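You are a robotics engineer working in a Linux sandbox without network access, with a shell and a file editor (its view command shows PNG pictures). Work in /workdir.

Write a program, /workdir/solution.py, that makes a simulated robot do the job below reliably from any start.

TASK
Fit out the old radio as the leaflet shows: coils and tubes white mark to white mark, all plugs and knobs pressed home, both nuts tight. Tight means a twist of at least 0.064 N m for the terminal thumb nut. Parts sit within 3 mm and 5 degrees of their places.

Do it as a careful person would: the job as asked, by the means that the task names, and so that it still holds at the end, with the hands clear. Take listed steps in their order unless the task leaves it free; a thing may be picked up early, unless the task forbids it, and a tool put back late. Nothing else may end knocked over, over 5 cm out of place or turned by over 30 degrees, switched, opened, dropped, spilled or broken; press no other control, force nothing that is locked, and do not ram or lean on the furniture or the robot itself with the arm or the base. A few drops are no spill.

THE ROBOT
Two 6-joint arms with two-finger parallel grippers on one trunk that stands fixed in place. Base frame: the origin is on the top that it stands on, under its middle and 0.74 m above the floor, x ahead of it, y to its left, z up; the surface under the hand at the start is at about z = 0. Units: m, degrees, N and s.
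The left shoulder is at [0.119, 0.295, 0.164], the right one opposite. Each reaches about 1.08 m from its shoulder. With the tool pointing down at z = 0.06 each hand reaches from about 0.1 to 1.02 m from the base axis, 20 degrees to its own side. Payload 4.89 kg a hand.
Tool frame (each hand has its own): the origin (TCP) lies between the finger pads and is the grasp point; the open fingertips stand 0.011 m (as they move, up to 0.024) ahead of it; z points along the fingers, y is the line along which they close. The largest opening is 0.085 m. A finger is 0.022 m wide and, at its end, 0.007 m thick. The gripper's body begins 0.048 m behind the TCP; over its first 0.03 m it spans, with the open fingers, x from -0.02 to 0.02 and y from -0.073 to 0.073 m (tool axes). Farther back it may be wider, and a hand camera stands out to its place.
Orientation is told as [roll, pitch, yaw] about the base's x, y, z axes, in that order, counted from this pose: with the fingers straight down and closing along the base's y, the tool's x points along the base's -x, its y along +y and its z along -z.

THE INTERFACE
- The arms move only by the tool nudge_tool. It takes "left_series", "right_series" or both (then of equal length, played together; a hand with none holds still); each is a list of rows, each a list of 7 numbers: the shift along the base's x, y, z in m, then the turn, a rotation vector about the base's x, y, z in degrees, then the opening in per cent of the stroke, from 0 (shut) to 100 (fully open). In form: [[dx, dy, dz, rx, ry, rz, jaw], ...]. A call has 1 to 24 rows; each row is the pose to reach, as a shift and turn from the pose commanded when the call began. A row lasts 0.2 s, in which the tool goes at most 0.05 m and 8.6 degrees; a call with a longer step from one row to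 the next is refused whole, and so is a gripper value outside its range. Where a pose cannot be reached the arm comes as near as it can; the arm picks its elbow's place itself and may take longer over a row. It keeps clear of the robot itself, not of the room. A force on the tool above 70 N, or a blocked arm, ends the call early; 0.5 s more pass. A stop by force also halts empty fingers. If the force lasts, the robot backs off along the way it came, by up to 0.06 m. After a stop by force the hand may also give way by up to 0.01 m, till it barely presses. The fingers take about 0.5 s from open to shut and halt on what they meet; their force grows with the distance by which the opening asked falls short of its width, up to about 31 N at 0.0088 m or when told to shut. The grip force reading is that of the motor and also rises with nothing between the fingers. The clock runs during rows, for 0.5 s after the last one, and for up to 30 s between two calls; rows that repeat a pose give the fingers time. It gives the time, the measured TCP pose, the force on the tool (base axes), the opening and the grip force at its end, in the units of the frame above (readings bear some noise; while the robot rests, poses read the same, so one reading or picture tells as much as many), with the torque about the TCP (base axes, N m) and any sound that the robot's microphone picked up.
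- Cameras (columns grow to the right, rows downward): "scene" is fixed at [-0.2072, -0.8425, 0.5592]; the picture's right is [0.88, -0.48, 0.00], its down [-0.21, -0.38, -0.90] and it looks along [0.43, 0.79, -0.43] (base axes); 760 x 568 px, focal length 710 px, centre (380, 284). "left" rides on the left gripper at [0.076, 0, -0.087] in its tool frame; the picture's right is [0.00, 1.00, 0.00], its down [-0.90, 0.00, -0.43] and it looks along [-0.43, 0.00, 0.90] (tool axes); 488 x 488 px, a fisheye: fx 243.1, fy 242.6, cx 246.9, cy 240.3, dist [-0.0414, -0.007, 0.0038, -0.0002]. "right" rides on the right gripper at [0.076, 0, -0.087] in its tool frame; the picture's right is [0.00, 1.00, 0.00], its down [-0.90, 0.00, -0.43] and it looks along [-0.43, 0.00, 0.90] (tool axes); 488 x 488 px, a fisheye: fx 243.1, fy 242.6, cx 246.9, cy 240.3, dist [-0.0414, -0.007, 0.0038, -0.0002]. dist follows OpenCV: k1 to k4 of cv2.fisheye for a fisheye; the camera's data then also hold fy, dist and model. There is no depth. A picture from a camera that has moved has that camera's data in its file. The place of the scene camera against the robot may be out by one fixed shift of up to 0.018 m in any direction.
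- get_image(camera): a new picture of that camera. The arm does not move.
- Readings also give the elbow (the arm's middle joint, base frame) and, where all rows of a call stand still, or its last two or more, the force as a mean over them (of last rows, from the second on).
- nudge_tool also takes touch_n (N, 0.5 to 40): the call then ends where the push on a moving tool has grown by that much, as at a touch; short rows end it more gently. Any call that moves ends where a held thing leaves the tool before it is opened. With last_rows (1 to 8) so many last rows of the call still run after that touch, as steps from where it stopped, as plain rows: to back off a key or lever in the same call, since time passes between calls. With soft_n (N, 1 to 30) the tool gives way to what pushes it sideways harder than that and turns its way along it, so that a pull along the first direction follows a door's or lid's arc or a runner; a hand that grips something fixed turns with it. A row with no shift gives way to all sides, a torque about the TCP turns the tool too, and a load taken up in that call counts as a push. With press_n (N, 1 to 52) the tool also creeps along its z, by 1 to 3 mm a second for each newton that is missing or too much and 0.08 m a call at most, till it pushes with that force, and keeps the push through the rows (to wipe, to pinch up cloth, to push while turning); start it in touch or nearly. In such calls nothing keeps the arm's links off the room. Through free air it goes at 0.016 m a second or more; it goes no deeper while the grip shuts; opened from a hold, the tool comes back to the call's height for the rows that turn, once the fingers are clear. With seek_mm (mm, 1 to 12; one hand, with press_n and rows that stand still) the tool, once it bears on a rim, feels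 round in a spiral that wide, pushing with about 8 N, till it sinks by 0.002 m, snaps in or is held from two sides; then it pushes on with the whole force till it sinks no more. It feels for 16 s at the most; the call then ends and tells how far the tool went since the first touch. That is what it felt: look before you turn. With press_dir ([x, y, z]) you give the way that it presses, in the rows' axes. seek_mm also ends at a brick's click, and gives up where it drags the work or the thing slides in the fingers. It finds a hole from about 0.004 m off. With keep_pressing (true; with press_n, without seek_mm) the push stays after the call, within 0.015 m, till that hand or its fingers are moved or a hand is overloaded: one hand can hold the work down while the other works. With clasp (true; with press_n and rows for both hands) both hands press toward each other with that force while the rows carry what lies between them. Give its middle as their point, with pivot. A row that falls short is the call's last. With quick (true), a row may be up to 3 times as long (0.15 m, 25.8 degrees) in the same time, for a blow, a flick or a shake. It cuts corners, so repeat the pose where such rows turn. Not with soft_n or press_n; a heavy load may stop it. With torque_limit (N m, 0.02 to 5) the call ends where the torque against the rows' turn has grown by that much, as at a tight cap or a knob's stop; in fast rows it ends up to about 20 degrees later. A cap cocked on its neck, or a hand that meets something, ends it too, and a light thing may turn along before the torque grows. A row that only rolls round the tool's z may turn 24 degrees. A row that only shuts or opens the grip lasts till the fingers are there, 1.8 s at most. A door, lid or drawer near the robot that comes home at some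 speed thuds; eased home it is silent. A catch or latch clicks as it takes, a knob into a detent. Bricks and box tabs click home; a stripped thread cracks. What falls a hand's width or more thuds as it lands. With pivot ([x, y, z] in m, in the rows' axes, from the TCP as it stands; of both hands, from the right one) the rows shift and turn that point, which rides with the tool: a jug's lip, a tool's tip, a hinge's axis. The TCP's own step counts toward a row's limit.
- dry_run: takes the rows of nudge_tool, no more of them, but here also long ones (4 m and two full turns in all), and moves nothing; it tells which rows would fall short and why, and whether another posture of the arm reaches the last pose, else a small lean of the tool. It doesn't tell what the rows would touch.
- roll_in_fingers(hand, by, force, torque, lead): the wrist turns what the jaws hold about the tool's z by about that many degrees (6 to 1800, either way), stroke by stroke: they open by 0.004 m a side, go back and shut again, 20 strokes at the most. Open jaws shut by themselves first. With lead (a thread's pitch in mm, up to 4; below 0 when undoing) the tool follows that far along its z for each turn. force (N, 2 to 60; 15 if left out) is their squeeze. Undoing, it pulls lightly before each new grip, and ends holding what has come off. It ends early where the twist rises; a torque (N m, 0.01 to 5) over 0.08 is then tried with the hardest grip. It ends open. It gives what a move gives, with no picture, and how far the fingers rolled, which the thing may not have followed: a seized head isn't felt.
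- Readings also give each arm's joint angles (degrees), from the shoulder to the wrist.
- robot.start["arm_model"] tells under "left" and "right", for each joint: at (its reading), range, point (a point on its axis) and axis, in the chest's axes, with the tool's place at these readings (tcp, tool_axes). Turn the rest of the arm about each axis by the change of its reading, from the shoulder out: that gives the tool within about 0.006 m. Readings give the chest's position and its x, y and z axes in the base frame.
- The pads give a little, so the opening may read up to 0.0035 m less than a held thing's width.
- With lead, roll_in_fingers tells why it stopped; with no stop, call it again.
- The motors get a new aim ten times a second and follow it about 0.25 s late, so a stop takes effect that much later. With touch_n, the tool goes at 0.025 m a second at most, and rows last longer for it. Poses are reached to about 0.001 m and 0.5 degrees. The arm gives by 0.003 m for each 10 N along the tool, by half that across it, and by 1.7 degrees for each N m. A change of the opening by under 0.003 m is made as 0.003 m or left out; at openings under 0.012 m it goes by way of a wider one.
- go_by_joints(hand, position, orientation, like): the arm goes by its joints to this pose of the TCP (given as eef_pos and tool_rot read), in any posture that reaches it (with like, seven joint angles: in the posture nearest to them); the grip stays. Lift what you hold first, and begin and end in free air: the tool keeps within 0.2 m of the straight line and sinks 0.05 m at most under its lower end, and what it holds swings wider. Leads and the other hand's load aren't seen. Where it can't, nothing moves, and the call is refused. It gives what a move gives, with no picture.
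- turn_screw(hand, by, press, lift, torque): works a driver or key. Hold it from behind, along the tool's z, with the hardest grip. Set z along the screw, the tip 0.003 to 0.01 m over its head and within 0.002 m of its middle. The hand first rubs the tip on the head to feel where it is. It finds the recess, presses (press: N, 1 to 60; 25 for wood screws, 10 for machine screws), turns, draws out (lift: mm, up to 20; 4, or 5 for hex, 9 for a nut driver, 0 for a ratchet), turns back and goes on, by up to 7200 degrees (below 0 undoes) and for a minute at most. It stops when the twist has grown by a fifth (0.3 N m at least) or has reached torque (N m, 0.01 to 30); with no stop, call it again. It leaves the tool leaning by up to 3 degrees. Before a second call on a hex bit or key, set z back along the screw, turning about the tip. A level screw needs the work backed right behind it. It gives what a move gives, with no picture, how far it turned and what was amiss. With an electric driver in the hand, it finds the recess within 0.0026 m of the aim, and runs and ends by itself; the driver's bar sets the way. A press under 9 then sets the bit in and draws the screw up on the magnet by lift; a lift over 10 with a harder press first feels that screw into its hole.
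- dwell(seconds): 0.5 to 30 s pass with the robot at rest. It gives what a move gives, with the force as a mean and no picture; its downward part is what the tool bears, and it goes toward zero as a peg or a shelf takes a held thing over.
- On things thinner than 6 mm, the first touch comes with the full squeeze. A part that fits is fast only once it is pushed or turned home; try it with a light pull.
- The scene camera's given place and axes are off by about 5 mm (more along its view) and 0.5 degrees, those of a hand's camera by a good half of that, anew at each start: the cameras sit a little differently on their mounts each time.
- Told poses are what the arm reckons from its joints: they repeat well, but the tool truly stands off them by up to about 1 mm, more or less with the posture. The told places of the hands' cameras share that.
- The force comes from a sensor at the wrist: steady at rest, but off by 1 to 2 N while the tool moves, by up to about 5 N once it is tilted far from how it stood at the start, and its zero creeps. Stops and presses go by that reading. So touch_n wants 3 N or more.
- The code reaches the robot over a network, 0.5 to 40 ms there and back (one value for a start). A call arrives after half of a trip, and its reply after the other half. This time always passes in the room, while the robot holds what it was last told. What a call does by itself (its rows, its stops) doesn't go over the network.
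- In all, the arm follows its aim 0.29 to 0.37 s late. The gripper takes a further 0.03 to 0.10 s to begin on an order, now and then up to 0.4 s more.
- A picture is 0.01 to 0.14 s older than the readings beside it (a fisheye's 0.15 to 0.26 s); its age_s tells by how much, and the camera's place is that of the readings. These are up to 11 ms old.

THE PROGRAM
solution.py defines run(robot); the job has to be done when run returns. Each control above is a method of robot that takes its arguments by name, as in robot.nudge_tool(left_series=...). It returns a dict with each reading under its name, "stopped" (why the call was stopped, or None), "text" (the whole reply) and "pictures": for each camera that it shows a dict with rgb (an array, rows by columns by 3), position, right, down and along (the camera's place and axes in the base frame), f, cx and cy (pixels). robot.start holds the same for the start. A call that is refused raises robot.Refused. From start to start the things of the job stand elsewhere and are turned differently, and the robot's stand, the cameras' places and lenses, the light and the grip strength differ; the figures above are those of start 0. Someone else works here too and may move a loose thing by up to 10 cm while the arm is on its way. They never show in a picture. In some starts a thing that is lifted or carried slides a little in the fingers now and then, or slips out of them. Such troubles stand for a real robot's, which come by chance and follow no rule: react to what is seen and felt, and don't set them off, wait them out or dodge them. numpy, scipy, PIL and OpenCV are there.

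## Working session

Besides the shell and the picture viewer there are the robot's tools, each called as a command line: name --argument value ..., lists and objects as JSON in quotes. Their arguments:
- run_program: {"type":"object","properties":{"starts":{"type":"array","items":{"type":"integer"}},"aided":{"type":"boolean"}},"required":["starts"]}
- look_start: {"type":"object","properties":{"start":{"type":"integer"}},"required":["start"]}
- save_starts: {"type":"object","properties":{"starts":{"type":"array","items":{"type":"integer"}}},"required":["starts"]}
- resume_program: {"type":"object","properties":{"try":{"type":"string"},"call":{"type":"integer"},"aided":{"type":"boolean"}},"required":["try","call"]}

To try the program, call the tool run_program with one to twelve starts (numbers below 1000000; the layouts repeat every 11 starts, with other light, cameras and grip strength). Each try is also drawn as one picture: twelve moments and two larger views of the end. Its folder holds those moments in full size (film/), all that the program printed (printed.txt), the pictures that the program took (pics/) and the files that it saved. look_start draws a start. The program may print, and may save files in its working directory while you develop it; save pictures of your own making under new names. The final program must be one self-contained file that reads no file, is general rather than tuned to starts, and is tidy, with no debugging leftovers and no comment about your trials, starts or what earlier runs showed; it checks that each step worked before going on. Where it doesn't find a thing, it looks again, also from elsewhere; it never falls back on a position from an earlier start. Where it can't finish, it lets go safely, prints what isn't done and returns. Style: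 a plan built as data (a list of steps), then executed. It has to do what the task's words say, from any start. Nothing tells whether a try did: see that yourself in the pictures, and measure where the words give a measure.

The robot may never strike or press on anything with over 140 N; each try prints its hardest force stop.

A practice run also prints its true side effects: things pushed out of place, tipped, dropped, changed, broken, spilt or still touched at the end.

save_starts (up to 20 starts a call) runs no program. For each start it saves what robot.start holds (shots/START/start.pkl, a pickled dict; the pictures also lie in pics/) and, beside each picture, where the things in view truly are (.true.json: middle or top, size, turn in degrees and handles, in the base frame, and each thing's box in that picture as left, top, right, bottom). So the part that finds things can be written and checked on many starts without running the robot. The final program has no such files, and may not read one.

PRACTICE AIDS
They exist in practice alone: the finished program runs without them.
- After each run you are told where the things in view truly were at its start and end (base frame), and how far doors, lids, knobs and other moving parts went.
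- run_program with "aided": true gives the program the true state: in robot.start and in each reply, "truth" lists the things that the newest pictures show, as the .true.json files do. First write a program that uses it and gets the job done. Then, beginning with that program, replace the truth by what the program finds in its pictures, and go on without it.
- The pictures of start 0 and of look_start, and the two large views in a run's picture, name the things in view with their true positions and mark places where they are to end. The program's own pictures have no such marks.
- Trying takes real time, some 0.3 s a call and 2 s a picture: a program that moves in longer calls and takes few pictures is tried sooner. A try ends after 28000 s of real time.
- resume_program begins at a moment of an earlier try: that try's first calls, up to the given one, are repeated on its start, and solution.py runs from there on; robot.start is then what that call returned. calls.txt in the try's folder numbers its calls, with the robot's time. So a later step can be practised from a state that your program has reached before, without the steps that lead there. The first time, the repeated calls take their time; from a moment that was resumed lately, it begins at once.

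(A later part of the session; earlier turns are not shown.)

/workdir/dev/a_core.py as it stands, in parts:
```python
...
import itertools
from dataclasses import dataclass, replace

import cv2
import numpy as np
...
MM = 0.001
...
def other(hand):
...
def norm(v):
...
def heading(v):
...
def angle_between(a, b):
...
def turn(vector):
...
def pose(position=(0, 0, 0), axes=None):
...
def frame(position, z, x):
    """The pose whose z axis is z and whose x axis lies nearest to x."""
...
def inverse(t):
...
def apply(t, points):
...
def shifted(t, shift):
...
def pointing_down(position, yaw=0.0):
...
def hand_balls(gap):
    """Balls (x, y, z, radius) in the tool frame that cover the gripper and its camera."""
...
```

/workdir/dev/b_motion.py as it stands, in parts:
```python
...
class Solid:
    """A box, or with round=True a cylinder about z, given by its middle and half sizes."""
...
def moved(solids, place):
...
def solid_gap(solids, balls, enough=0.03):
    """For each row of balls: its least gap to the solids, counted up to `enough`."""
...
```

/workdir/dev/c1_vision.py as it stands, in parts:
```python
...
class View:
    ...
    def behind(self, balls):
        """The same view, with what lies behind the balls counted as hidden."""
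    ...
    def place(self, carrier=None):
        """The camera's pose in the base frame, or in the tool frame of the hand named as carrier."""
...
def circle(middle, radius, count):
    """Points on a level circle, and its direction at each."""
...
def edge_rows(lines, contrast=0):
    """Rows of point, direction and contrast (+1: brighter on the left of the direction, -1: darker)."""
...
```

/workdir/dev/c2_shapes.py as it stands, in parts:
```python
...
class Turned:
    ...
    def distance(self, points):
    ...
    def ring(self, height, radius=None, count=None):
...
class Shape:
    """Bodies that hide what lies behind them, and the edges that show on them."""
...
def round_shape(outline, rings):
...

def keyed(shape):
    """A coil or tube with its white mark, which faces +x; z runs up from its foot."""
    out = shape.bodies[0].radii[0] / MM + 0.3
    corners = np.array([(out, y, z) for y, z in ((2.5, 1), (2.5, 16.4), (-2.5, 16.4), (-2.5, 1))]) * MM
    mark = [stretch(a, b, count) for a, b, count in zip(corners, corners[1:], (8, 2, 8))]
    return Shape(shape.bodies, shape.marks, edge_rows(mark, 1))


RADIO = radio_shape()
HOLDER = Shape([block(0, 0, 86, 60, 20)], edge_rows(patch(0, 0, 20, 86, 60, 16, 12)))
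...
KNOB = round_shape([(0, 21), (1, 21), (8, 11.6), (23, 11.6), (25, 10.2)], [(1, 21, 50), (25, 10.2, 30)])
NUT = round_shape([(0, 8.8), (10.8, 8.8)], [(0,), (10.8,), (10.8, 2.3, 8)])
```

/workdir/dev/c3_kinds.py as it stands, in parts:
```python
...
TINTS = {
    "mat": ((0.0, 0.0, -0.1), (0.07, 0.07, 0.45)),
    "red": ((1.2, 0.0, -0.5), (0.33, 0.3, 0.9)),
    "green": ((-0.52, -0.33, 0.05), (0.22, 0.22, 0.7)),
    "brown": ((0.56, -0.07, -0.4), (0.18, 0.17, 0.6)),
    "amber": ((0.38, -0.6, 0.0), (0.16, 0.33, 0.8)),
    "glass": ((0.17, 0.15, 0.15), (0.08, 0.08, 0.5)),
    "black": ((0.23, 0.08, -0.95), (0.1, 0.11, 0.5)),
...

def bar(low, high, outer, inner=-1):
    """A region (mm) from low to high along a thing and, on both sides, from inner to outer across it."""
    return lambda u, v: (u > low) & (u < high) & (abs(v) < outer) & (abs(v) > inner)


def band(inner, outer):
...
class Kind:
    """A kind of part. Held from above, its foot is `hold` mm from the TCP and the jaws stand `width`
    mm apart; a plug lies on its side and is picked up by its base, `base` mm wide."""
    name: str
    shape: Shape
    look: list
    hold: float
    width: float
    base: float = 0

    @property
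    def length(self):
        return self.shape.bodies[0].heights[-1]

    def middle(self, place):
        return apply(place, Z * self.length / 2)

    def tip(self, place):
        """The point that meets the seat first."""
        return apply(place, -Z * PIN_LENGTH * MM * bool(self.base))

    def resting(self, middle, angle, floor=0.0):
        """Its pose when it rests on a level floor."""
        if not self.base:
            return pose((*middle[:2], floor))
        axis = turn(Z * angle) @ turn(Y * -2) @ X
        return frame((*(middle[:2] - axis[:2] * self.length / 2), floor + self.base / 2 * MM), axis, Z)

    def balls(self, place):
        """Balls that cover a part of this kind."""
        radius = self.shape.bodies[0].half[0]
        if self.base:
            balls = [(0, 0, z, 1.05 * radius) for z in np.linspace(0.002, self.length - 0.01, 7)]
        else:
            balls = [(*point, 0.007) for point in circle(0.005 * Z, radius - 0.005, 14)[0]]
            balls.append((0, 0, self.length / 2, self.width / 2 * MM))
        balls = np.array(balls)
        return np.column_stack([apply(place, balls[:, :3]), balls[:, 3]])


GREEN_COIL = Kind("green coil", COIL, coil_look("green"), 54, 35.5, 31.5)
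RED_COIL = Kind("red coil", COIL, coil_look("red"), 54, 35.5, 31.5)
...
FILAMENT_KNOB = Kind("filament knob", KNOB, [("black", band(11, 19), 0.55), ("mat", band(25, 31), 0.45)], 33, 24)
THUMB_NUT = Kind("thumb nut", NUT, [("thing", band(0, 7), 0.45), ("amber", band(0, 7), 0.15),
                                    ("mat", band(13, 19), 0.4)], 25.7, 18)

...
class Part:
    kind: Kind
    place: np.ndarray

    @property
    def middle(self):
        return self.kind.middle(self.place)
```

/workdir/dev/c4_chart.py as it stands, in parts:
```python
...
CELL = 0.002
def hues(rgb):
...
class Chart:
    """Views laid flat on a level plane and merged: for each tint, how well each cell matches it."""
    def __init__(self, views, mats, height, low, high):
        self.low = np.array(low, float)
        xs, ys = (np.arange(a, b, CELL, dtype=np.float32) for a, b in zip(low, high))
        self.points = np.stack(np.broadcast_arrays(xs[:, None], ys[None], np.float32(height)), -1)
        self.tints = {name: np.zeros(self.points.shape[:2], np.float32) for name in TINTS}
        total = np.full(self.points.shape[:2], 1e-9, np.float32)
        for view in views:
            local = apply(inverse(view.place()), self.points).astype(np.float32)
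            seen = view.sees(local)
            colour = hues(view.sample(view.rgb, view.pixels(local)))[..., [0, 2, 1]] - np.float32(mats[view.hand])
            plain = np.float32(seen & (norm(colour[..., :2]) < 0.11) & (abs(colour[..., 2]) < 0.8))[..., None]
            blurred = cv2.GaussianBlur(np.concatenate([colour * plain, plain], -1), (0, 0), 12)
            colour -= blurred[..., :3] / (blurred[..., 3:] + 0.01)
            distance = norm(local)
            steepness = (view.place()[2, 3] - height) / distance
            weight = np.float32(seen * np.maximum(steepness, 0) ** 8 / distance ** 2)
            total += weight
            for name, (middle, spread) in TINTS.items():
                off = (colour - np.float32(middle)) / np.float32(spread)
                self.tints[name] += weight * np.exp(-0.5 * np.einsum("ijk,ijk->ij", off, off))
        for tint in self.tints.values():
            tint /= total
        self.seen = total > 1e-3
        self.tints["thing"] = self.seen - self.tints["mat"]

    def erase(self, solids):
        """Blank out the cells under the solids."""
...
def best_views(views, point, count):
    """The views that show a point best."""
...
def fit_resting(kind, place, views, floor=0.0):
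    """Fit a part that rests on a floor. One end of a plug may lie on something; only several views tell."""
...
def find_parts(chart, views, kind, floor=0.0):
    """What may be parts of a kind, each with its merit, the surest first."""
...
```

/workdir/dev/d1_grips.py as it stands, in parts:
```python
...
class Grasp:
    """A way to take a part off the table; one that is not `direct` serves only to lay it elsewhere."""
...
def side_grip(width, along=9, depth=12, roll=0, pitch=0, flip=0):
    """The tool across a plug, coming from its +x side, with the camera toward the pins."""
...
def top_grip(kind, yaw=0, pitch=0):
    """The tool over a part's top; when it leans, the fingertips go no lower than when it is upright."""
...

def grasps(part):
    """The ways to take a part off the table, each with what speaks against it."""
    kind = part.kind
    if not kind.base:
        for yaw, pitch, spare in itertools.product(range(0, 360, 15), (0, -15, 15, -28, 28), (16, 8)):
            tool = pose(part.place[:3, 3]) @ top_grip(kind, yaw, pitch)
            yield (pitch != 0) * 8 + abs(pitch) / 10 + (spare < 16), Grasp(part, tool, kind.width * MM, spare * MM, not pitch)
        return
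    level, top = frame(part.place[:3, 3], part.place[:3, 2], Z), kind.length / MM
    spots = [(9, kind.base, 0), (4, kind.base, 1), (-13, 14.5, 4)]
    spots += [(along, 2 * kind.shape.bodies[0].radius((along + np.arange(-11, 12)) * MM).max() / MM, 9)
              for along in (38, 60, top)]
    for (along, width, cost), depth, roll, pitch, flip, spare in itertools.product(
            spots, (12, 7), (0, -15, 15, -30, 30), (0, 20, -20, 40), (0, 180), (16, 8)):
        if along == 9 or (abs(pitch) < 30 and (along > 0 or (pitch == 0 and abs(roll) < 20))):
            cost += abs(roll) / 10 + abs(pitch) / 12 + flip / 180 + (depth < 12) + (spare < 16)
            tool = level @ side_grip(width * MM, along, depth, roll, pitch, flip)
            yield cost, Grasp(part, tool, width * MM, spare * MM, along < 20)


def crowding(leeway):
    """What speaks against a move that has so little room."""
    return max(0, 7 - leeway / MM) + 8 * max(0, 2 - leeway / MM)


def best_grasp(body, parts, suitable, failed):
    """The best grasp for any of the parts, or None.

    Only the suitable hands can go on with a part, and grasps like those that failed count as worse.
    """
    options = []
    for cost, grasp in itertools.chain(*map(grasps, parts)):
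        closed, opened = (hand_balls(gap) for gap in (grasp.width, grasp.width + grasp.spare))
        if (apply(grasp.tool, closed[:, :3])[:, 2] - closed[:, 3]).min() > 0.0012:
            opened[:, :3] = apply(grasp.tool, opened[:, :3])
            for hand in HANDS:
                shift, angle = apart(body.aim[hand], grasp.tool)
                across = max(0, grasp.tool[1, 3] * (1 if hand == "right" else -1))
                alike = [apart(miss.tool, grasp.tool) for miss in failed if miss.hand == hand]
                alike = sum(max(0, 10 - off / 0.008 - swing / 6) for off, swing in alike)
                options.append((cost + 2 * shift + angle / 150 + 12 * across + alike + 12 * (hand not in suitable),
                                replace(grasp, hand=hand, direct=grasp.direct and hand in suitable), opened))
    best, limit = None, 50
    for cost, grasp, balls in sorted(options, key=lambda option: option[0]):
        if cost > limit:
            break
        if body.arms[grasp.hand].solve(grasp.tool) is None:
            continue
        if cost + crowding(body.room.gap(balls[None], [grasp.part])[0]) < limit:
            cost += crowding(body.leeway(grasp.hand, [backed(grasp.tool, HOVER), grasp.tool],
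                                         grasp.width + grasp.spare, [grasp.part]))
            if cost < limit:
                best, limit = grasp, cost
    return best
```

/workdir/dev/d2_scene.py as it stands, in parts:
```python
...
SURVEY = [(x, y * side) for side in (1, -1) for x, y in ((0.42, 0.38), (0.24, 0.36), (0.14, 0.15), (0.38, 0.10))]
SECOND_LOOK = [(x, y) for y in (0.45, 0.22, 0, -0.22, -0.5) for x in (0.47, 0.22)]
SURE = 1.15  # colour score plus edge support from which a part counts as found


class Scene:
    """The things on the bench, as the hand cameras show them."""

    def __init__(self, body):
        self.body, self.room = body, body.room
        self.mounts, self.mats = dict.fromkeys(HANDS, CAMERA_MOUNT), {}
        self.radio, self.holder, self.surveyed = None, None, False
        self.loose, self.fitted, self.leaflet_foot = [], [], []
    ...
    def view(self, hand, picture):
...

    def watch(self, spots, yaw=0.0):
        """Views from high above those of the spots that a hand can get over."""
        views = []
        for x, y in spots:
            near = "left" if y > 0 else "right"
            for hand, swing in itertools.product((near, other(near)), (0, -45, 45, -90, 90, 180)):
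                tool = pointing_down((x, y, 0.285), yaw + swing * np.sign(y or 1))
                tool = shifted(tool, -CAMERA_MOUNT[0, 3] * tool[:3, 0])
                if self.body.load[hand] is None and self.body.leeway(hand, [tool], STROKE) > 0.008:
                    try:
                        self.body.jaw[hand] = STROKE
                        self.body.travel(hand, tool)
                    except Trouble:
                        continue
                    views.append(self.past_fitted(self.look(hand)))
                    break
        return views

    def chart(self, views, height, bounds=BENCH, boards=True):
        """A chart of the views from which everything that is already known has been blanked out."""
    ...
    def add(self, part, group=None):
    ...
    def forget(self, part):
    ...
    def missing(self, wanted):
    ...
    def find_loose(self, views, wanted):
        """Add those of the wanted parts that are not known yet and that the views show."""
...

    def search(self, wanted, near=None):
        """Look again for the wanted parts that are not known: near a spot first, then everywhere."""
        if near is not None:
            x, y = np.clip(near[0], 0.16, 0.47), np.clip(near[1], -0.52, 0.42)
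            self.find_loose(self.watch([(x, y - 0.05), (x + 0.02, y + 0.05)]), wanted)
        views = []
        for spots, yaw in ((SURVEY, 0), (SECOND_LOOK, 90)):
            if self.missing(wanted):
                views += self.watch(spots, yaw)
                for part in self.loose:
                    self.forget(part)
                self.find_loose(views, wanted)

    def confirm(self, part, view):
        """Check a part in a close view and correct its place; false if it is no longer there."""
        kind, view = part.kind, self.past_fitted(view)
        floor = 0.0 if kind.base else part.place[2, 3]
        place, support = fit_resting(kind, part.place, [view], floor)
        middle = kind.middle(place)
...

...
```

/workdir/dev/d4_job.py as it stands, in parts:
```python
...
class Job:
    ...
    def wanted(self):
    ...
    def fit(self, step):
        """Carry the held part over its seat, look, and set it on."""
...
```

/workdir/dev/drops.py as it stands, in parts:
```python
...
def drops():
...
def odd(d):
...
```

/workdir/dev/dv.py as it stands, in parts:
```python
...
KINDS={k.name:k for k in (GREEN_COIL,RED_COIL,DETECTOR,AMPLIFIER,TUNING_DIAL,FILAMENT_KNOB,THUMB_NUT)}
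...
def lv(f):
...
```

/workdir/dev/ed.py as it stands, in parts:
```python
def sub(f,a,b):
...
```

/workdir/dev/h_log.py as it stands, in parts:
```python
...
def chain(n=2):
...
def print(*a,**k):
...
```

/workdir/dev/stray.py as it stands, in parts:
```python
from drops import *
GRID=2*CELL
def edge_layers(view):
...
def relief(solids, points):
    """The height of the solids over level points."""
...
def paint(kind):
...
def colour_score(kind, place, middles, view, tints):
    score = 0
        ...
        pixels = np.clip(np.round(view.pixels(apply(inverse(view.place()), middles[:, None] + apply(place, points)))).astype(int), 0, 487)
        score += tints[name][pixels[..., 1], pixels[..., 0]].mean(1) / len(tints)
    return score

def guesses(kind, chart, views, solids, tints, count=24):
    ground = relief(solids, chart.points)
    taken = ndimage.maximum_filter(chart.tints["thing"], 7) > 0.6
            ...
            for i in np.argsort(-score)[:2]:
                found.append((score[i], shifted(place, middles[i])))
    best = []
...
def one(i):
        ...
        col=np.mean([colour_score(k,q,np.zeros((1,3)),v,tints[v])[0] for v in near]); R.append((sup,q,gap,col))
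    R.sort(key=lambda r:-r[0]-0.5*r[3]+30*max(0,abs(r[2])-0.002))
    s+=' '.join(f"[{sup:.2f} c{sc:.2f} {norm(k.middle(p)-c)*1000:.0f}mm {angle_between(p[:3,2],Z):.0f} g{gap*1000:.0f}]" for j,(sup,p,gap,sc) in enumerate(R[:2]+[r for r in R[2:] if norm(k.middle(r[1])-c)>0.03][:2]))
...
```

```bash
cd /workdir/dev; python3 - <<'EOF'
s=open('stray.py').read()
s=s.replace("GRID=2*CELL","""TINTS['brass']=((0.33,-0.35,0.5),(0.15,0.4,0.9))
THUMB_NUT.look=[("brass",band(3,7),1)]
_b=NUT.bodies[0]
THUMB_NUT.shape=Shape([_b],edge_rows([_b.ring(0),_b.ring(10.8)]),edge_rows([_b.ring(10.8,2.3,14)],-1),edge_rows([_b.ring(0,2.3,14)],1))
def odds(kind,place): return abs(angle_between(place[:3,2],Z)-88*bool(kind.base))/900""")
s=s.replace("ground = relief(solids, chart.points)","ground = ndimage.minimum_filter(relief(solids, chart.points),3)")
s=s.replace("found.append((score[i],","found.append((score[i]-odds(kind,place),")
s=s.replace("/ len(tints)","/ len(paint(kind))")
s=s.replace("-r[0]-0.5*r[3]+","odds(k,r[1])-r[0]-0.5*r[3]+")
open('stray.py','w').write(s)
EOF
time OMP_NUM_THREADS=1 OPENBLAS_NUM_THREADS=1 timeout 560 python3 stray.py 4 5 7 11 13 18 20 24 28 3 19 1 14 2>&1 | grep -v -i -E "warning|score \+=|ret = "
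```

```text
4 thumb nut 0 t=8 [0.72 c0.63 3mm 27 g-1] [0.70 c0.63 2mm 17 g-2] [0.53 c0.88 117mm 49 g-1] [0.55 c0.76 34mm 9 g-3]
5 thumb nut 0 t=7 [0.82 c0.64 228mm 0 g-2] [0.84 c0.52 2mm 7 g1] [0.52 c0.91 152mm 5 g-0] [0.62 c0.89 164mm 25 g-6]
7 thumb nut 180 t=9 [0.91 c0.76 2mm 5 g-2] [0.88 c0.78 2mm 17 g-2] [0.57 c0.88 158mm 26 g-3] [0.58 c0.69 227mm 27 g0]
11 thumb nut 9 t=4 [0.70 c0.78 189mm 10 g-5] [0.59 c0.81 193mm 35 g-5] [0.56 c0.81 189mm 47 g-4] [0.70 c0.79 189mm 173 g-5]
13 thumb nut 0 t=7 [0.61 c0.72 52mm 4 g-4] [0.48 c0.85 117mm 22 g-2] [0.53 c0.62 92mm 9 g-1] [0.54 c0.63 99mm 24 g-3]
18 thumb nut 0 t=7 [0.72 c0.60 1mm 7 g-1] [0.66 c0.76 75mm 8 g-4] [0.57 c0.69 43mm 8 g-1] [0.52 c0.76 74mm 35 g0]
20 thumb nut 0 t=9 [0.67 c0.75 54mm 5 g-4] [0.71 c0.55 2mm 9 g1] [0.55 c0.77 59mm 58 g-2] [0.55 c0.82 90mm 92 g-1]
24 thumb nut 0 t=6 [0.87 c0.88 73mm 9 g-2] [0.86 c0.87 73mm 16 g-2] [0.87 c0.88 73mm 165 g-2] [0.87 c0.88 73mm 172 g-2]
28 thumb nut 0 t=7 [0.80 c0.61 1mm 11 g-2] [0.75 c0.60 3mm 23 g0] [0.69 c0.72 34mm 12 g-4] [0.59 c0.86 99mm 37 g-3]
3 red coil 180 t=18 [0.67 c0.27 9mm 178 g-2] [0.51 c0.41 52mm 86 g-3] [0.44 c0.44 107mm 88 g2] [0.36 c0.58 140mm 86 g-0]
  return _methods._mean(a, axis=axis, dtype=dtype,
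19 green coil 180 t=16 [0.41 c0.52 216mm 88 g-2] [0.46 c0.40 217mm 75 g-2] [0.42 c0.48 210mm 91 g-3] [0.44 c0.41 206mm 93 g-3]
1 tuning dial 131 t=9 [0.59 c0.64 2mm 132 g0] [0.53 c0.52 22mm 48 g0] [0.40 c0.58 53mm 1 g-2] [0.37 c0.50 235mm 69 g-2]
14 detector tube 87 t=18 [0.80 c0.59 6mm 86 g-1] [0.57 c0.62 10mm 73 g-2] [0.42 c0.55 34mm 43 g0] [0.34 c0.66 33mm 48 g-2]
real	1m15.096s
user	2m14.945s
sys	0m0.645s
```

```bash
cd /workdir/dev; mkdir -p old; cp [a-d]*_*.py old/; cat ed.py; cat > c5_fallen.py <<'EOF'


# ---------------------------------------------------------------------------------------------
# Finding a part that has fallen, however it lies
# ---------------------------------------------------------------------------------------------

TILTS = (0, 15, 30, 45, 60, 75, 88, 102, 116, 131, 148, 165, 180)


class Evidence:
    """What a view says for a kind of part: how clearly edges run in eight directions, and its tints."""

    def __init__(self, view, mat, kind):
        self.view, self.kind = view, kind
        across, down = (cv2.Sobel(view.tone, cv2.CV_32F, *order, scale=1 / 8) for order in ((1, 0), (0, 1)))
        layers = []
        for angle in np.arange(8) * np.pi / 8:
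            cos, sin = float(np.cos(angle)), float(np.sin(angle))
            strength = norm(down * cos - across * sin) - 1.5 * norm(across * cos + down * sin)
            strength = cv2.dilate(np.clip(strength / 0.45 - 0.2, 0, 1), np.ones((3, 3)))
            layers.append(cv2.GaussianBlur(strength, (0, 0), 0.8))
        colour = hues(cv2.GaussianBlur(view.rgb, (0, 0), 0.8))[..., [0, 2, 1]] - np.float32(mat)
        self.paint = kind.paint()
        layers += [np.sqrt(likeness(colour, tint)) for tint, _ in self.paint]
        inside = norm(np.moveaxis(np.indices(view.depth.shape), 0, -1) - view.middle[::-1]) < 0.48 * len(view.depth)
        self.layers = np.where(inside & (view.depth > 5), layers, 0.3)

    def read(self, layer, points, shifts):
        pixels = self.view.pixels(apply(inverse(self.view.place()), shifts[:, None] + points))
        pixels = np.clip(np.round(pixels).astype(int), 0, len(self.view.depth) - 1)
        return self.layers[layer, pixels[..., 1], pixels[..., 0]].sum(1) / max(len(points), 1)

    def edges(self, place, shifts):
        """How well the part's edges show, for each shift of it from `place`."""
        relative = inverse(self.view.place()) @ shifted(place, shifts.mean(0))
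        edges = self.kind.shape.edges(inverse(relative)[:3, 3])
        edges = edges[::len(edges) // 30 + 1]
        ends = [self.view.pixels(apply(relative, edges[:, :3] + step * edges[:, 3:6])) for step in (0, 1e-4)]
        direction = np.round(np.arctan2(*(ends[1] - ends[0]).T[::-1]) * 8 / np.pi).astype(int) % 8
        return self.read(direction, apply(place, edges[:, :3]), shifts)

    def colour(self, place, shifts=np.zeros((1, 3))):
        """The same for its colours, most of which a plug hides when it is seen end-on."""
        found = np.mean([self.read(8 + i, apply(place, points), shifts) for i, (_, points) in enumerate(self.paint)], 0)
        hidden = place[2, 2] ** 4 * bool(self.kind.base)
        return 0.5 * (found + hidden * (0.6 - found))


def relief(solids, points):
    """The height of the solids over level points."""
    heights = np.zeros(points.shape[:-1])
    for solid in solids:
        middle, span = solid.place[:3, 3], abs(solid.place[:3, :3]) @ solid.half
        under = (abs(points - middle)[..., :2] < span[:2]).all(-1)
        levels = middle[2] + np.linspace(-span[2], span[2], 30)
        inside = solid.distance(points[under][:, None] * (1, 1, 0) + levels[:, None] * Z) < 1e-6
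        heights[under] = np.maximum(heights[under], (inside * levels).max(1, initial=0))
    return heights


def oddness(kind, place):
    """What speaks against a part lying at such a tilt."""
    return abs(angle_between(place[:3, 2], Z) - kind.tilt) / 1200


def attitudes(kind):
    """Poses about the part's middle in all the ways that it may lie."""
    for tilt in TILTS:
        if tilt >= 45 if kind.base else tilt < 90 or not kind.reversible:
            count = int((24 if kind.base else 14) * np.sin(np.radians(tilt))) + 1
            for angle in np.arange(count) * 360 / count:
                axes = turn(Z * angle) @ turn(Y * tilt)
                yield pose(-axes[:, 2] * kind.length / 2, axes)


def guess_fallen(kind, chart, evidence, solids, count=40):
    """Let the part down in every attitude wherever the mat is covered; returns the likeliest poses."""
    ground = ndimage.minimum_filter(relief(solids, chart.points), 3)
    cells = 2 * np.argwhere(ndimage.maximum_filter(chart.tints["thing"], 7)[::2, ::2] > 0.6)
    tiles, found = cells // 40 @ (100, 1), []
    for tile in np.unique(tiles):
        some = cells[tiles == tile]
        spots = chart.points[tuple(some.T)] * (1, 1, 0)
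        near = [evidence[view] for view in best_views(list(evidence), spots.mean(0), 4)
                if norm((view.place()[:3, 3] - spots.mean(0))[:2]) < 0.24]
        for place in attitudes(kind) if len(near) > 1 else ():
            skin = apply(place, kind.skin)
            under = np.clip(some[:, None] + np.round(skin[:, :2] / CELL).astype(int), 0, np.array(ground.shape) - 1)
            shifts = spots + Z * (ground[under[..., 0], under[..., 1]] - skin[:, 2]).max(1)[:, None]
            score = np.mean([seen.edges(place, shifts) + seen.colour(place, shifts) for seen in near], 0)
            found += [(score[i] - oddness(kind, place), shifted(place, shifts[i])) for i in np.argsort(-score)[:3]]
    guesses = []
    for _, place in sorted(found, key=lambda entry: -entry[0]):
        rivals = [angle_between(place[:3, 2], known[:3, 2]) for known in guesses
                  if norm(kind.middle(place) - kind.middle(known)) < 0.012]
        if len(rivals) < 3 and min(rivals, default=180) > 35:
            guesses.append(place)
        if len(guesses) == count:
            break
    return guesses


def judge_fallen(kind, place, evidence, solids):
    """Fit a guess to the views; returns its merit and its pose. It has to touch something and pierce nothing."""
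    views = best_views(list(evidence), kind.middle(place), 4)
    if len(views) < 2:
        return 0.0, place
    place, support, _ = fit(kind.shape, place, views, [0.004] * 3 + [10, 10, 0], (5, 4, 3, 2, 1.5, 1.5))
    points = apply(place, kind.skin)
    gap = min(points[:, 2].min(), solid_gap(solids, np.pad(points, ((0, 0), (0, 1)))))
    colour = np.mean([evidence[view].colour(place) for view in views])
    return support + colour - oddness(kind, place) - 60 * max(abs(gap) - 0.002, 0), place
EOF
python3 - <<'EOF'
import sys; sys.path.insert(0,'.')
from ed import sub
sub('c2_shapes.py','''def keyed(shape):''','''def bored(shape, radius):
    """The shape with a dark hole through it."""
    body = shape.bodies[0]
    holes = [edge_rows([body.ring(body.heights[end] / MM, radius, 10)], side) for end, side in ((0, 1), (-1, -1))]
    return Shape(shape.bodies, shape.marks, *holes)


def keyed(shape):''')
sub('c2_shapes.py','''NUT = round_shape([(0, 8.8), (10.8, 8.8)], [(0,), (10.8,), (10.8, 2.3, 8)])''','''NUT = bored(round_shape([(0, 8.8), (10.8, 8.8)], [(0,), (10.8,)]), 2.3)''')
sub('c3_kinds.py','''    "glass":''','''    "brass": ((0.33, -0.35, 0.5), (0.15, 0.4, 0.9)),
    "glass":''')
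sub('c3_kinds.py','''def bar(low''','''def likeness(colour, tint):
    middle, spread = TINTS[tint]
    off = (colour - np.float32(middle)) / np.float32(spread)
    return np.exp(-0.5 * np.einsum("ijk,ijk->ij", off, off))


def bar(low''')
sub('c4_chart.py','''            for name, (middle, spread) in TINTS.items():
                off = (colour - np.float32(middle)) / np.float32(spread)
                self.tints[name] += weight * np.exp(-0.5 * np.einsum("ijk,ijk->ij", off, off))
''','''            for name in TINTS:
                self.tints[name] += weight * likeness(colour, name)
''')
sub('c3_kinds.py','''    base: float = 0

    @property
    def length(self):
        return self.shape.bodies[0].heights[-1]
''','''    base: float = 0
    reversible: bool = False  # it looks the same upside down

    @property
    def body(self):
        return self.shape.bodies[0]

    @property
    def length(self):
        return self.body.heights[-1]

    @property
    def tilt(self):
        """How far its axis leans from the upright when it rests as it should."""
        return 88 if self.base else 0

    @cached_property
    def skin(self):
        """Points on its surface and in its core."""
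        return np.vstack([circle(Z * height, radius * share, count)[0]
                          for height, radius in zip(self.body.heights, self.body.radii)
                          for share, count in ((1, 12), (0.5, 4), (0, 1))])

    def paint(self):
        """Its tints, each with points inside the part over which it shows."""
        if self.base:
            u, v = np.mgrid[-42:43:6, :1].reshape(2, -1)
            points = np.column_stack([v, v, u + self.length / MM / 2]) * MM
        else:
            u, v = np.mgrid[-3:4, -3:4].reshape(2, -1) * self.body.half[0] / MM / 3.5
            points = np.column_stack([u, v, np.full_like(u, 5)]) * MM
        return [(tint, points[region(u, v)]) for tint, region, _ in self.look if tint not in ("mat", "thing")]
''')
sub('c3_kinds.py','''        axis = turn(Z * angle) @ turn(Y * -2) @ X
''','''        axis = turn(Z * angle) @ turn(Y * self.tilt) @ Z
''')
sub('c3_kinds.py','''    def balls(self, place):
        """Balls that cover a part of this kind."""
        radius = self.shape.bodies[0].half[0]''','''    def tipped(self, middle, angle, tilt):
        """Its pose when it touches the table at a tilt."""
        place = pose((*middle[:2], 0), turn(Z * angle) @ turn(Y * tilt))
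        return shifted(place, -Z * apply(place, self.skin)[:, 2].min())

    def reversed(self, place):
        """The pose that fills the same room the other way up."""
        return place @ pose(Z * self.length, turn(Y * 180))

    def balls(self, place):
        """Balls that cover a part of this kind."""
        radius = self.body.half[0]''')
sub('c3_kinds.py','''THUMB_NUT = Kind("thumb nut", NUT, [("thing", band(0, 7), 0.45), ("amber", band(0, 7), 0.15),
                                    ("mat", band(13, 19), 0.4)], 25.7, 18)''','''THUMB_NUT = Kind("thumb nut", NUT, [("thing", band(0, 7), 0.45), ("brass", band(3, 7), 0.15),
                                    ("mat", band(13, 19), 0.4)], 25.7, 18, reversible=True)''')
sub('c3_kinds.py','''    kind: Kind
    place: np.ndarray

''','''    kind: Kind
    place: np.ndarray
    fallen: bool = False  # it does not rest on the mat as it should

''')
sub('a_core.py','from dataclasses import dataclass, replace\n','from dataclasses import dataclass, replace\nfrom functools import cached_property\n')
EOF
cat > stray.py <<'EOF'
from drops import *
def setup(d,ALL):
    vs=[lv(f) for f in d['files']]; D=vs[-1].D
    solids=moved(RADIO.bodies,D['radio'])+(moved(HOLDER.bodies,D['holder']) if D['holder'] is not None else [])
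    for n,p in D['loose']+D['fitted']: solids+=moved(KINDS[n].shape.bodies,p)
    balls=[KINDS[n].balls(p) for n,p in D['fitted']+D['loose']]
    for e in ALL:
        if e is d: break
        if e['run']==d['run']:
            solids.append(Solid(pose(e['c']),np.array([0.016,0.016,0.012]) if e['kind']!='thumb nut' else np.array([.008,.008,.005]),True))
            if e['kind']==d['kind']: balls.append(np.array([[*e['c'],KINDS[e['kind']].body.half.max()]]))
    vs=[v.behind(np.vstack(balls)) for v in vs] if balls else vs
    chart=Chart(vs,D['mats'],0.02,*((-0.04,-0.68),(0.6,0.6)))
    chart.erase([Solid(pose((0.77,0,0)),np.array((0.2,0.9,0.01)))])
    return vs,solids,chart
def one(i):
    cv2.setNumThreads(1)
    ALL=drops(); d=[d for d in ALL if odd(d)][i]; k=KINDS[d['kind']]; vs,solids,chart=setup(d,ALL); t=time.time()
    ev={v:Evidence(v,v.D['mats'][v.hand],k) for v in vs}
    G=guess_fallen(k,chart,ev,solids); t1=time.time()-t; c=d['c']
    R=sorted([judge_fallen(k,p,ev,solids) for p in G],key=lambda r:-r[0])
    s=f"{i} {d['kind']} {d['tilt']} t={t1:.0f},{time.time()-t:.0f} "
    s+=' '.join(f"[{m:.2f} {norm(k.middle(p)-c)*1000:.0f}mm {angle_between(p[:3,2],Z):.0f}]" for m,p in R[:3]+[r for r in R[3:] if norm(k.middle(r[1])-c)>0.03][:1]+[r for r in R[3:] if norm(k.middle(r[1])-c)<0.008][:1])
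    pickle.dump(R,open(f'/tmp/R{i}.pkl','wb'))
    return s
if __name__=='__main__':
    from multiprocessing import Pool
    for s in Pool(2).imap(one,[int(a) for a in sys.argv[1:]] or range(29)): print(s,flush=True)
EOF
time OMP_NUM_THREADS=1 OPENBLAS_NUM_THREADS=1 timeout 560 python3 stray.py
```

```text
def sub(f,a,b):
    s=open(f).read(); assert s.count(a)==1,(f,a,s.count(a)); open(f,'w').write(s.replace(a,b))
0 tuning dial 180 t=12,13 [0.95 1mm 179] [0.95 1mm 179] [0.94 1mm 178] [0.61 223mm 46] [0.94 1mm 178]
1 tuning dial 131 t=10,11 [0.79 2mm 132] [0.58 200mm 131] [0.55 191mm 129] [0.54 220mm 116]
2 tuning dial 23 t=12,13 [0.86 2mm 25] [0.76 3mm 22] [0.64 165mm 98] [0.62 180mm 22] [0.63 6mm 24]
3 red coil 180 t=19,20 [0.87 9mm 178] [0.71 81mm 170] [0.69 93mm 174] [0.65 265mm 176]
4 thumb nut 0 t=6,6 [1.07 1mm 10] [0.96 3mm 36] [0.95 127mm 23] [0.91 34mm 7] [0.92 5mm 40]
5 thumb nut 0 t=5,6 [1.09 2mm 5] [1.00 151mm 4] [0.98 155mm 78] [0.97 257mm 39] [0.97 1mm 24]
6 tuning dial 24 t=14,15 [0.83 3mm 26] [0.83 3mm 27] [0.71 5mm 23] [0.61 195mm 13] [0.63 8mm 130]
7 thumb nut 180 t=7,8 [1.30 2mm 4] [1.11 3mm 27] [1.11 2mm 26] [0.93 153mm 18]
8 amplifier tube 106 t=20,21 [0.84 8mm 96] [0.77 12mm 82] [0.75 12mm 72] [0.67 125mm 41]
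9 tuning dial 0 t=12,13 [1.02 2mm 0] [0.76 10mm 23] [0.74 13mm 28] [0.66 31mm 89] [0.66 8mm 25]
10 filament knob 25 t=17,18 [0.94 2mm 28] [0.89 3mm 25] [0.80 10mm 144] [0.77 146mm 86]
11 thumb nut 9 t=4,4 [0.92 192mm 24] [0.86 189mm 18] [0.86 230mm 19] [0.85 224mm 24]
12 green coil 114 t=16,17 [0.96 6mm 108] [0.96 6mm 108] [0.71 25mm 176] [0.61 123mm 159] [0.69 7mm 141]
13 thumb nut 0 t=5,6 [0.94 118mm 35] [0.89 2mm 10] [0.83 52mm 5] [0.81 93mm 31] [0.81 4mm 33]
14 detector tube 87 t=20,21 [1.09 6mm 86] [1.09 6mm 84] [0.77 13mm 103] [0.67 34mm 43] [0.72 5mm 111]
15 amplifier tube 87 t=26,27 [1.06 6mm 87] [1.02 6mm 85] [0.78 9mm 116] [0.72 30mm 77]
16 tuning dial 27 t=13,14 [0.86 1mm 29] [0.78 5mm 30] [0.74 7mm 25] [0.73 250mm 114] [0.57 5mm 125]
17 filament knob 59 t=16,17 [0.97 1mm 62] [0.79 11mm 124] [0.76 11mm 32] [0.75 148mm 72] [0.75 1mm 144]
18 thumb nut 0 t=5,6 [1.01 1mm 12] [0.97 2mm 22] [0.95 3mm 35] [0.94 75mm 5]
19 green coil 180 t=18,19 [0.81 4mm 178] [0.77 263mm 150] [0.75 285mm 165] [0.75 279mm 178]
20 thumb nut 0 t=6,7 [0.95 1mm 9] [0.91 90mm 88] [0.85 45mm 12] [0.85 47mm 32] [0.81 4mm 37]
21 filament knob 39 t=14,15 [0.93 2mm 40] [0.79 119mm 67] [0.76 16mm 43] [0.75 127mm 41] [0.70 7mm 104]
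22 tuning dial 32 t=14,15 [0.89 4mm 31] [0.74 10mm 128] [0.72 15mm 72] [0.67 103mm 31] [0.58 6mm 144]
23 tuning dial 173 t=13,14 [0.88 1mm 171] [0.79 2mm 173] [0.67 145mm 43] [0.66 179mm 9]
24 thumb nut 0 t=5,6 [1.17 1mm 3] [1.02 3mm 28] [1.01 2mm 28] [0.97 154mm 47]
25 tuning dial 28 t=12,13 [0.84 0mm 30] [0.69 6mm 151] [0.68 104mm 46] [0.64 109mm 7]
26 filament knob 0 t=10,11 [0.98 0mm 5] [0.72 243mm 38] [0.70 248mm 111] [0.69 136mm 111] [0.63 6mm 27]
27 tuning dial 30 t=12,13 [0.75 1mm 31] [0.72 10mm 78] [0.68 16mm 98] [0.58 42mm 87] [0.67 7mm 7]
28 thumb nut 0 t=5,6 [1.06 1mm 5] [0.97 4mm 35] [0.92 110mm 18] [0.91 109mm 67] [0.91 3mm 35]
real	3m15.003s
user	6m20.400s
sys	0m1.185s
```

```bash
cd /workdir/dev; cat > /tmp/p1.py <<'EOF'
from ed import sub
# grasps
sub('d1_grips.py','''def grasps(part):
    """The ways to take a part off the table, each with what speaks against it."""
    kind = part.kind
    if not kind.base:
        for yaw, pitch, spare in itertools.product(range(0, 360, 15), (0, -15, 15, -28, 28), (16, 8)):
            tool = pose(part.place[:3, 3]) @ top_grip(kind, yaw, pitch)
            yield (pitch != 0) * 8 + abs(pitch) / 10 + (spare < 16), Grasp(part, tool, kind.width * MM, spare * MM, not pitch)
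        return
    level, top = frame(part.place[:3, 3], part.place[:3, 2], Z), kind.length / MM
    spots = [(9, kind.base, 0), (4, kind.base, 1), (-13, 14.5, 4)]
    spots += [(along, 2 * kind.shape.bodies[0].radius((along + np.arange(-11, 12)) * MM).max() / MM, 9)
              for along in (38, 60, top)]
''','''def top_grasps(part):
    """The ways to take a knob or a nut, each with what speaks against it."""
    for yaw, pitch, spare in itertools.product(range(0, 360, 15), (0, -15, 15, -28, 28), (16, 8)):
        grasp = Grasp(part, part.place @ top_grip(part.kind, yaw, pitch), part.kind.width * MM, spare * MM, not pitch)
        yield (pitch != 0) * 8 + abs(pitch) / 10 + (spare < 16), grasp


def side_grasps(part):
    """The same for a plug that lies on its side."""
    kind, level = part.kind, frame(part.place[:3, 3], part.place[:3, 2], Z)
    spots = [(9, kind.base, 0), (4, kind.base, 1), (-13, 14.5, 4)]
    spots += [(along, kind.girth(along, 11), 9) for along in (38, 60, kind.length / MM)]
''')
sub('d1_grips.py','''def crowding(leeway):''','''def turning_grasps(part):
    """The same for a part that has to be turned over: the nearer the hand is to its top, the better."""
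    kind, spots = part.kind, (9 if part.kind.base else 1, 0.66 * part.kind.length / MM)
    for along, pitch, depth in itertools.product(spots, range(-60, 91, 15), (9, 5)):
        width = kind.girth(along, 5) * MM
        tools, balls = [side_grip(width, along, depth, roll, pitch, 180) for roll in range(0, 360, 20)], hand_balls(width)
        if (kind.body.distance(apply(tools[0], balls[:, :3])) - balls[:, 3]).min() > -0.002:
            for tool, spare in itertools.product(tools, (14, 8)):
                cost = 14 + (pitch + 60) / 8 + 2 * (depth < 9) + (spare < 14)
                yield cost, Grasp(part, part.place @ tool, width, spare * MM, False)


def grasps(part):
    ways = side_grasps(part) if part.kind.base else top_grasps(part)
    for cost, grasp in itertools.chain(ways, turning_grasps(part) if part.fallen else ()):
        lean = angle_between(grasp.tool[:3, 2], -Z)
        if lean < 53:
            yield cost + part.fallen * lean / 20, grasp


def lowest(balls, place=np.eye(4)):
    return (apply(place, balls[:, :3])[:, 2] - balls[:, 3]).min()


def crowding(leeway):''')
sub('d1_grips.py','''        if (apply(grasp.tool, closed[:, :3])[:, 2] - closed[:, 3]).min() > 0.0012:''','''        if lowest(closed, grasp.tool) > 0.0012:''')
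sub('d1_grips.py','best, limit = None, 50','best, limit = None, 70')
sub('c3_kinds.py','''    def middle(self, place):
        return apply(place, Z * self.length / 2)
''','''    def girth(self, along, reach):
        """Its greatest width within `reach` of a place along its axis (all in mm)."""
        return 2 * self.body.radius((along + np.arange(-reach, reach + 1)) * MM).max() / MM

    def middle(self, place):
        return apply(place, Z * self.length / 2)
''')
# scene
sub('d2_scene.py','''SURE = 1.15  # colour score plus edge support from which a part counts as found

''','''SURE = 1.15  # colour score plus edge support from which a part counts as found
SURE_FALLEN = 0.8  # the same for the merit of a fallen part


def around(point, radius):
    """Three spots about a point, as far as they are clear of the walls and the trunk."""
    middle = np.clip(point[:2], (0.14, -0.54), (0.47, 0.44))
    return circle((*middle, 0), radius, 3)[0][:, :2]

''')
sub('d2_scene.py','''    def watch(self, spots, yaw=0.0):
        """Views from high above those of the spots that a hand can get over."""
        views = []
        for x, y in spots:
            near = "left" if y > 0 else "right"
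            for hand, swing in itertools.product((near, other(near)), (0, -45, 45, -90, 90, 180)):
                tool = pointing_down((x, y, 0.285), yaw + swing * np.sign(y or 1))
''','''    def watch(self, spots, yaw=0.0, heights=(0.285,)):
        """Views from above those of the spots that a hand can get over."""
        views = []
        for x, y in spots:
            near = "left" if y > 0 else "right"
            for height, hand, swing in itertools.product(heights, (near, other(near)), (0, -45, 45, -90, 90, 180)):
                tool = pointing_down((x, y, height), yaw + swing * np.sign(y or 1))
''')
a=open('d2_scene.py').read()
i=a.index('    def search(self'); j=a.index('    def confirm(self')
a=a[:i]+'''    def evidence(self, kind, views):
        known = [part.kind.balls(part.place) for part in self.loose]
        return {seen: Evidence(seen, self.mats[seen.hand], kind)
                for seen in (view.behind(np.vstack(known)) if known else view for view in views)}

    def examine(self, kind, guesses, solids):
        """Look closely at a spot; returns the part if one of the guesses for it holds up."""
        views = self.watch(around(kind.middle(guesses[0]), 0.055), heights=(0.11, 0.16, 0.22, 0.285))
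        evidence = self.evidence(kind, views)
        merit, place = max((judge_fallen(kind, guess, evidence, solids) for guess in guesses), key=lambda entry: entry[0])
        if merit < SURE_FALLEN:
            return None
        middle = kind.middle(place)
        if oddness(kind, place) < 0.01:
            resting = kind.resting(middle, heading(place[:3, 2]))
            if norm(kind.middle(resting) - middle) < 0.004:
                return Part(kind, fit_resting(kind, resting, views)[0])
            if not kind.base:
                place = fit(kind.shape, pose(middle - Z * kind.length / 2), views, [0.002] * 3 + [0] * 3)[0]
        return Part(kind, place, fallen=True)

    def find_fallen(self, views, kind, last):
        """Add a part of a kind, however it lies, if the views show it; `last` is its pose when it was lost."""
        solids = [solid for group in self.room.solids.values() for solid in group]
        evidence = self.evidence(kind, views)
        chart = self.chart(list(evidence), 0.02, boards=False)
        chart.erase([Solid(pose((self.room.back_wall + 0.2, 0, 0)), np.array((0.25, 1, 0.01)))])
        guesses = guess_fallen(kind, chart, evidence, solids)
        guesses += [part.place for merit, part in find_parts(self.chart(list(evidence), 0.01), views, kind)]
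        judged = sorted((judge_fallen(kind, guess, evidence, solids) for guess in guesses), key=lambda entry: -entry[0])
        guesses = [place for merit, place in judged if merit > SURE_FALLEN - 0.2]
        for _ in range(3):
            near = [norm(kind.middle(place) - kind.middle(guesses[0])) < 0.025 for place in guesses]
            part = self.examine(kind, list(itertools.compress(guesses, near)), solids) if guesses else None
            if part is not None:
                if kind.reversible and last is not None and part.place[:3, 2] @ last[:3, 2] < -0.5:
                    part = Part(kind, kind.reversed(part.place), fallen=True)
                return self.add(part)
            guesses = [place for place, tried in zip(guesses, near) if not tried]

    def search(self, wanted, last=None):
        """Look again for the wanted parts that are not known: where one was lost first, then everywhere."""
        views = []
        if last is not None:
            views += self.watch(around(last[:3, 3], 0.075))
            self.find_fallen(views, wanted[0], last)
        for spots, yaw in ((SURVEY, 0), (SECOND_LOOK, 90)):
            if self.missing(wanted[:1]):
                views += self.watch(spots, yaw)
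                for part in self.loose:
                    if not part.fallen:
                        self.forget(part)
                self.find_loose(views, wanted)
            if self.missing(wanted[:1]):
                self.find_fallen(views, wanted[0], last)

'''+a[j:]
open('d2_scene.py','w').write(a)
EOF
PYTHONPATH=. python3 /tmp/p1.py; grep -n "shape.bodies\[0\]" [a-d]*_*.py
```

```text
c2_shapes.py:107:    body = shape.bodies[0]
c2_shapes.py:114:    out = shape.bodies[0].radii[0] / MM + 0.3
c3_kinds.py:69:        return self.shape.bodies[0]
```

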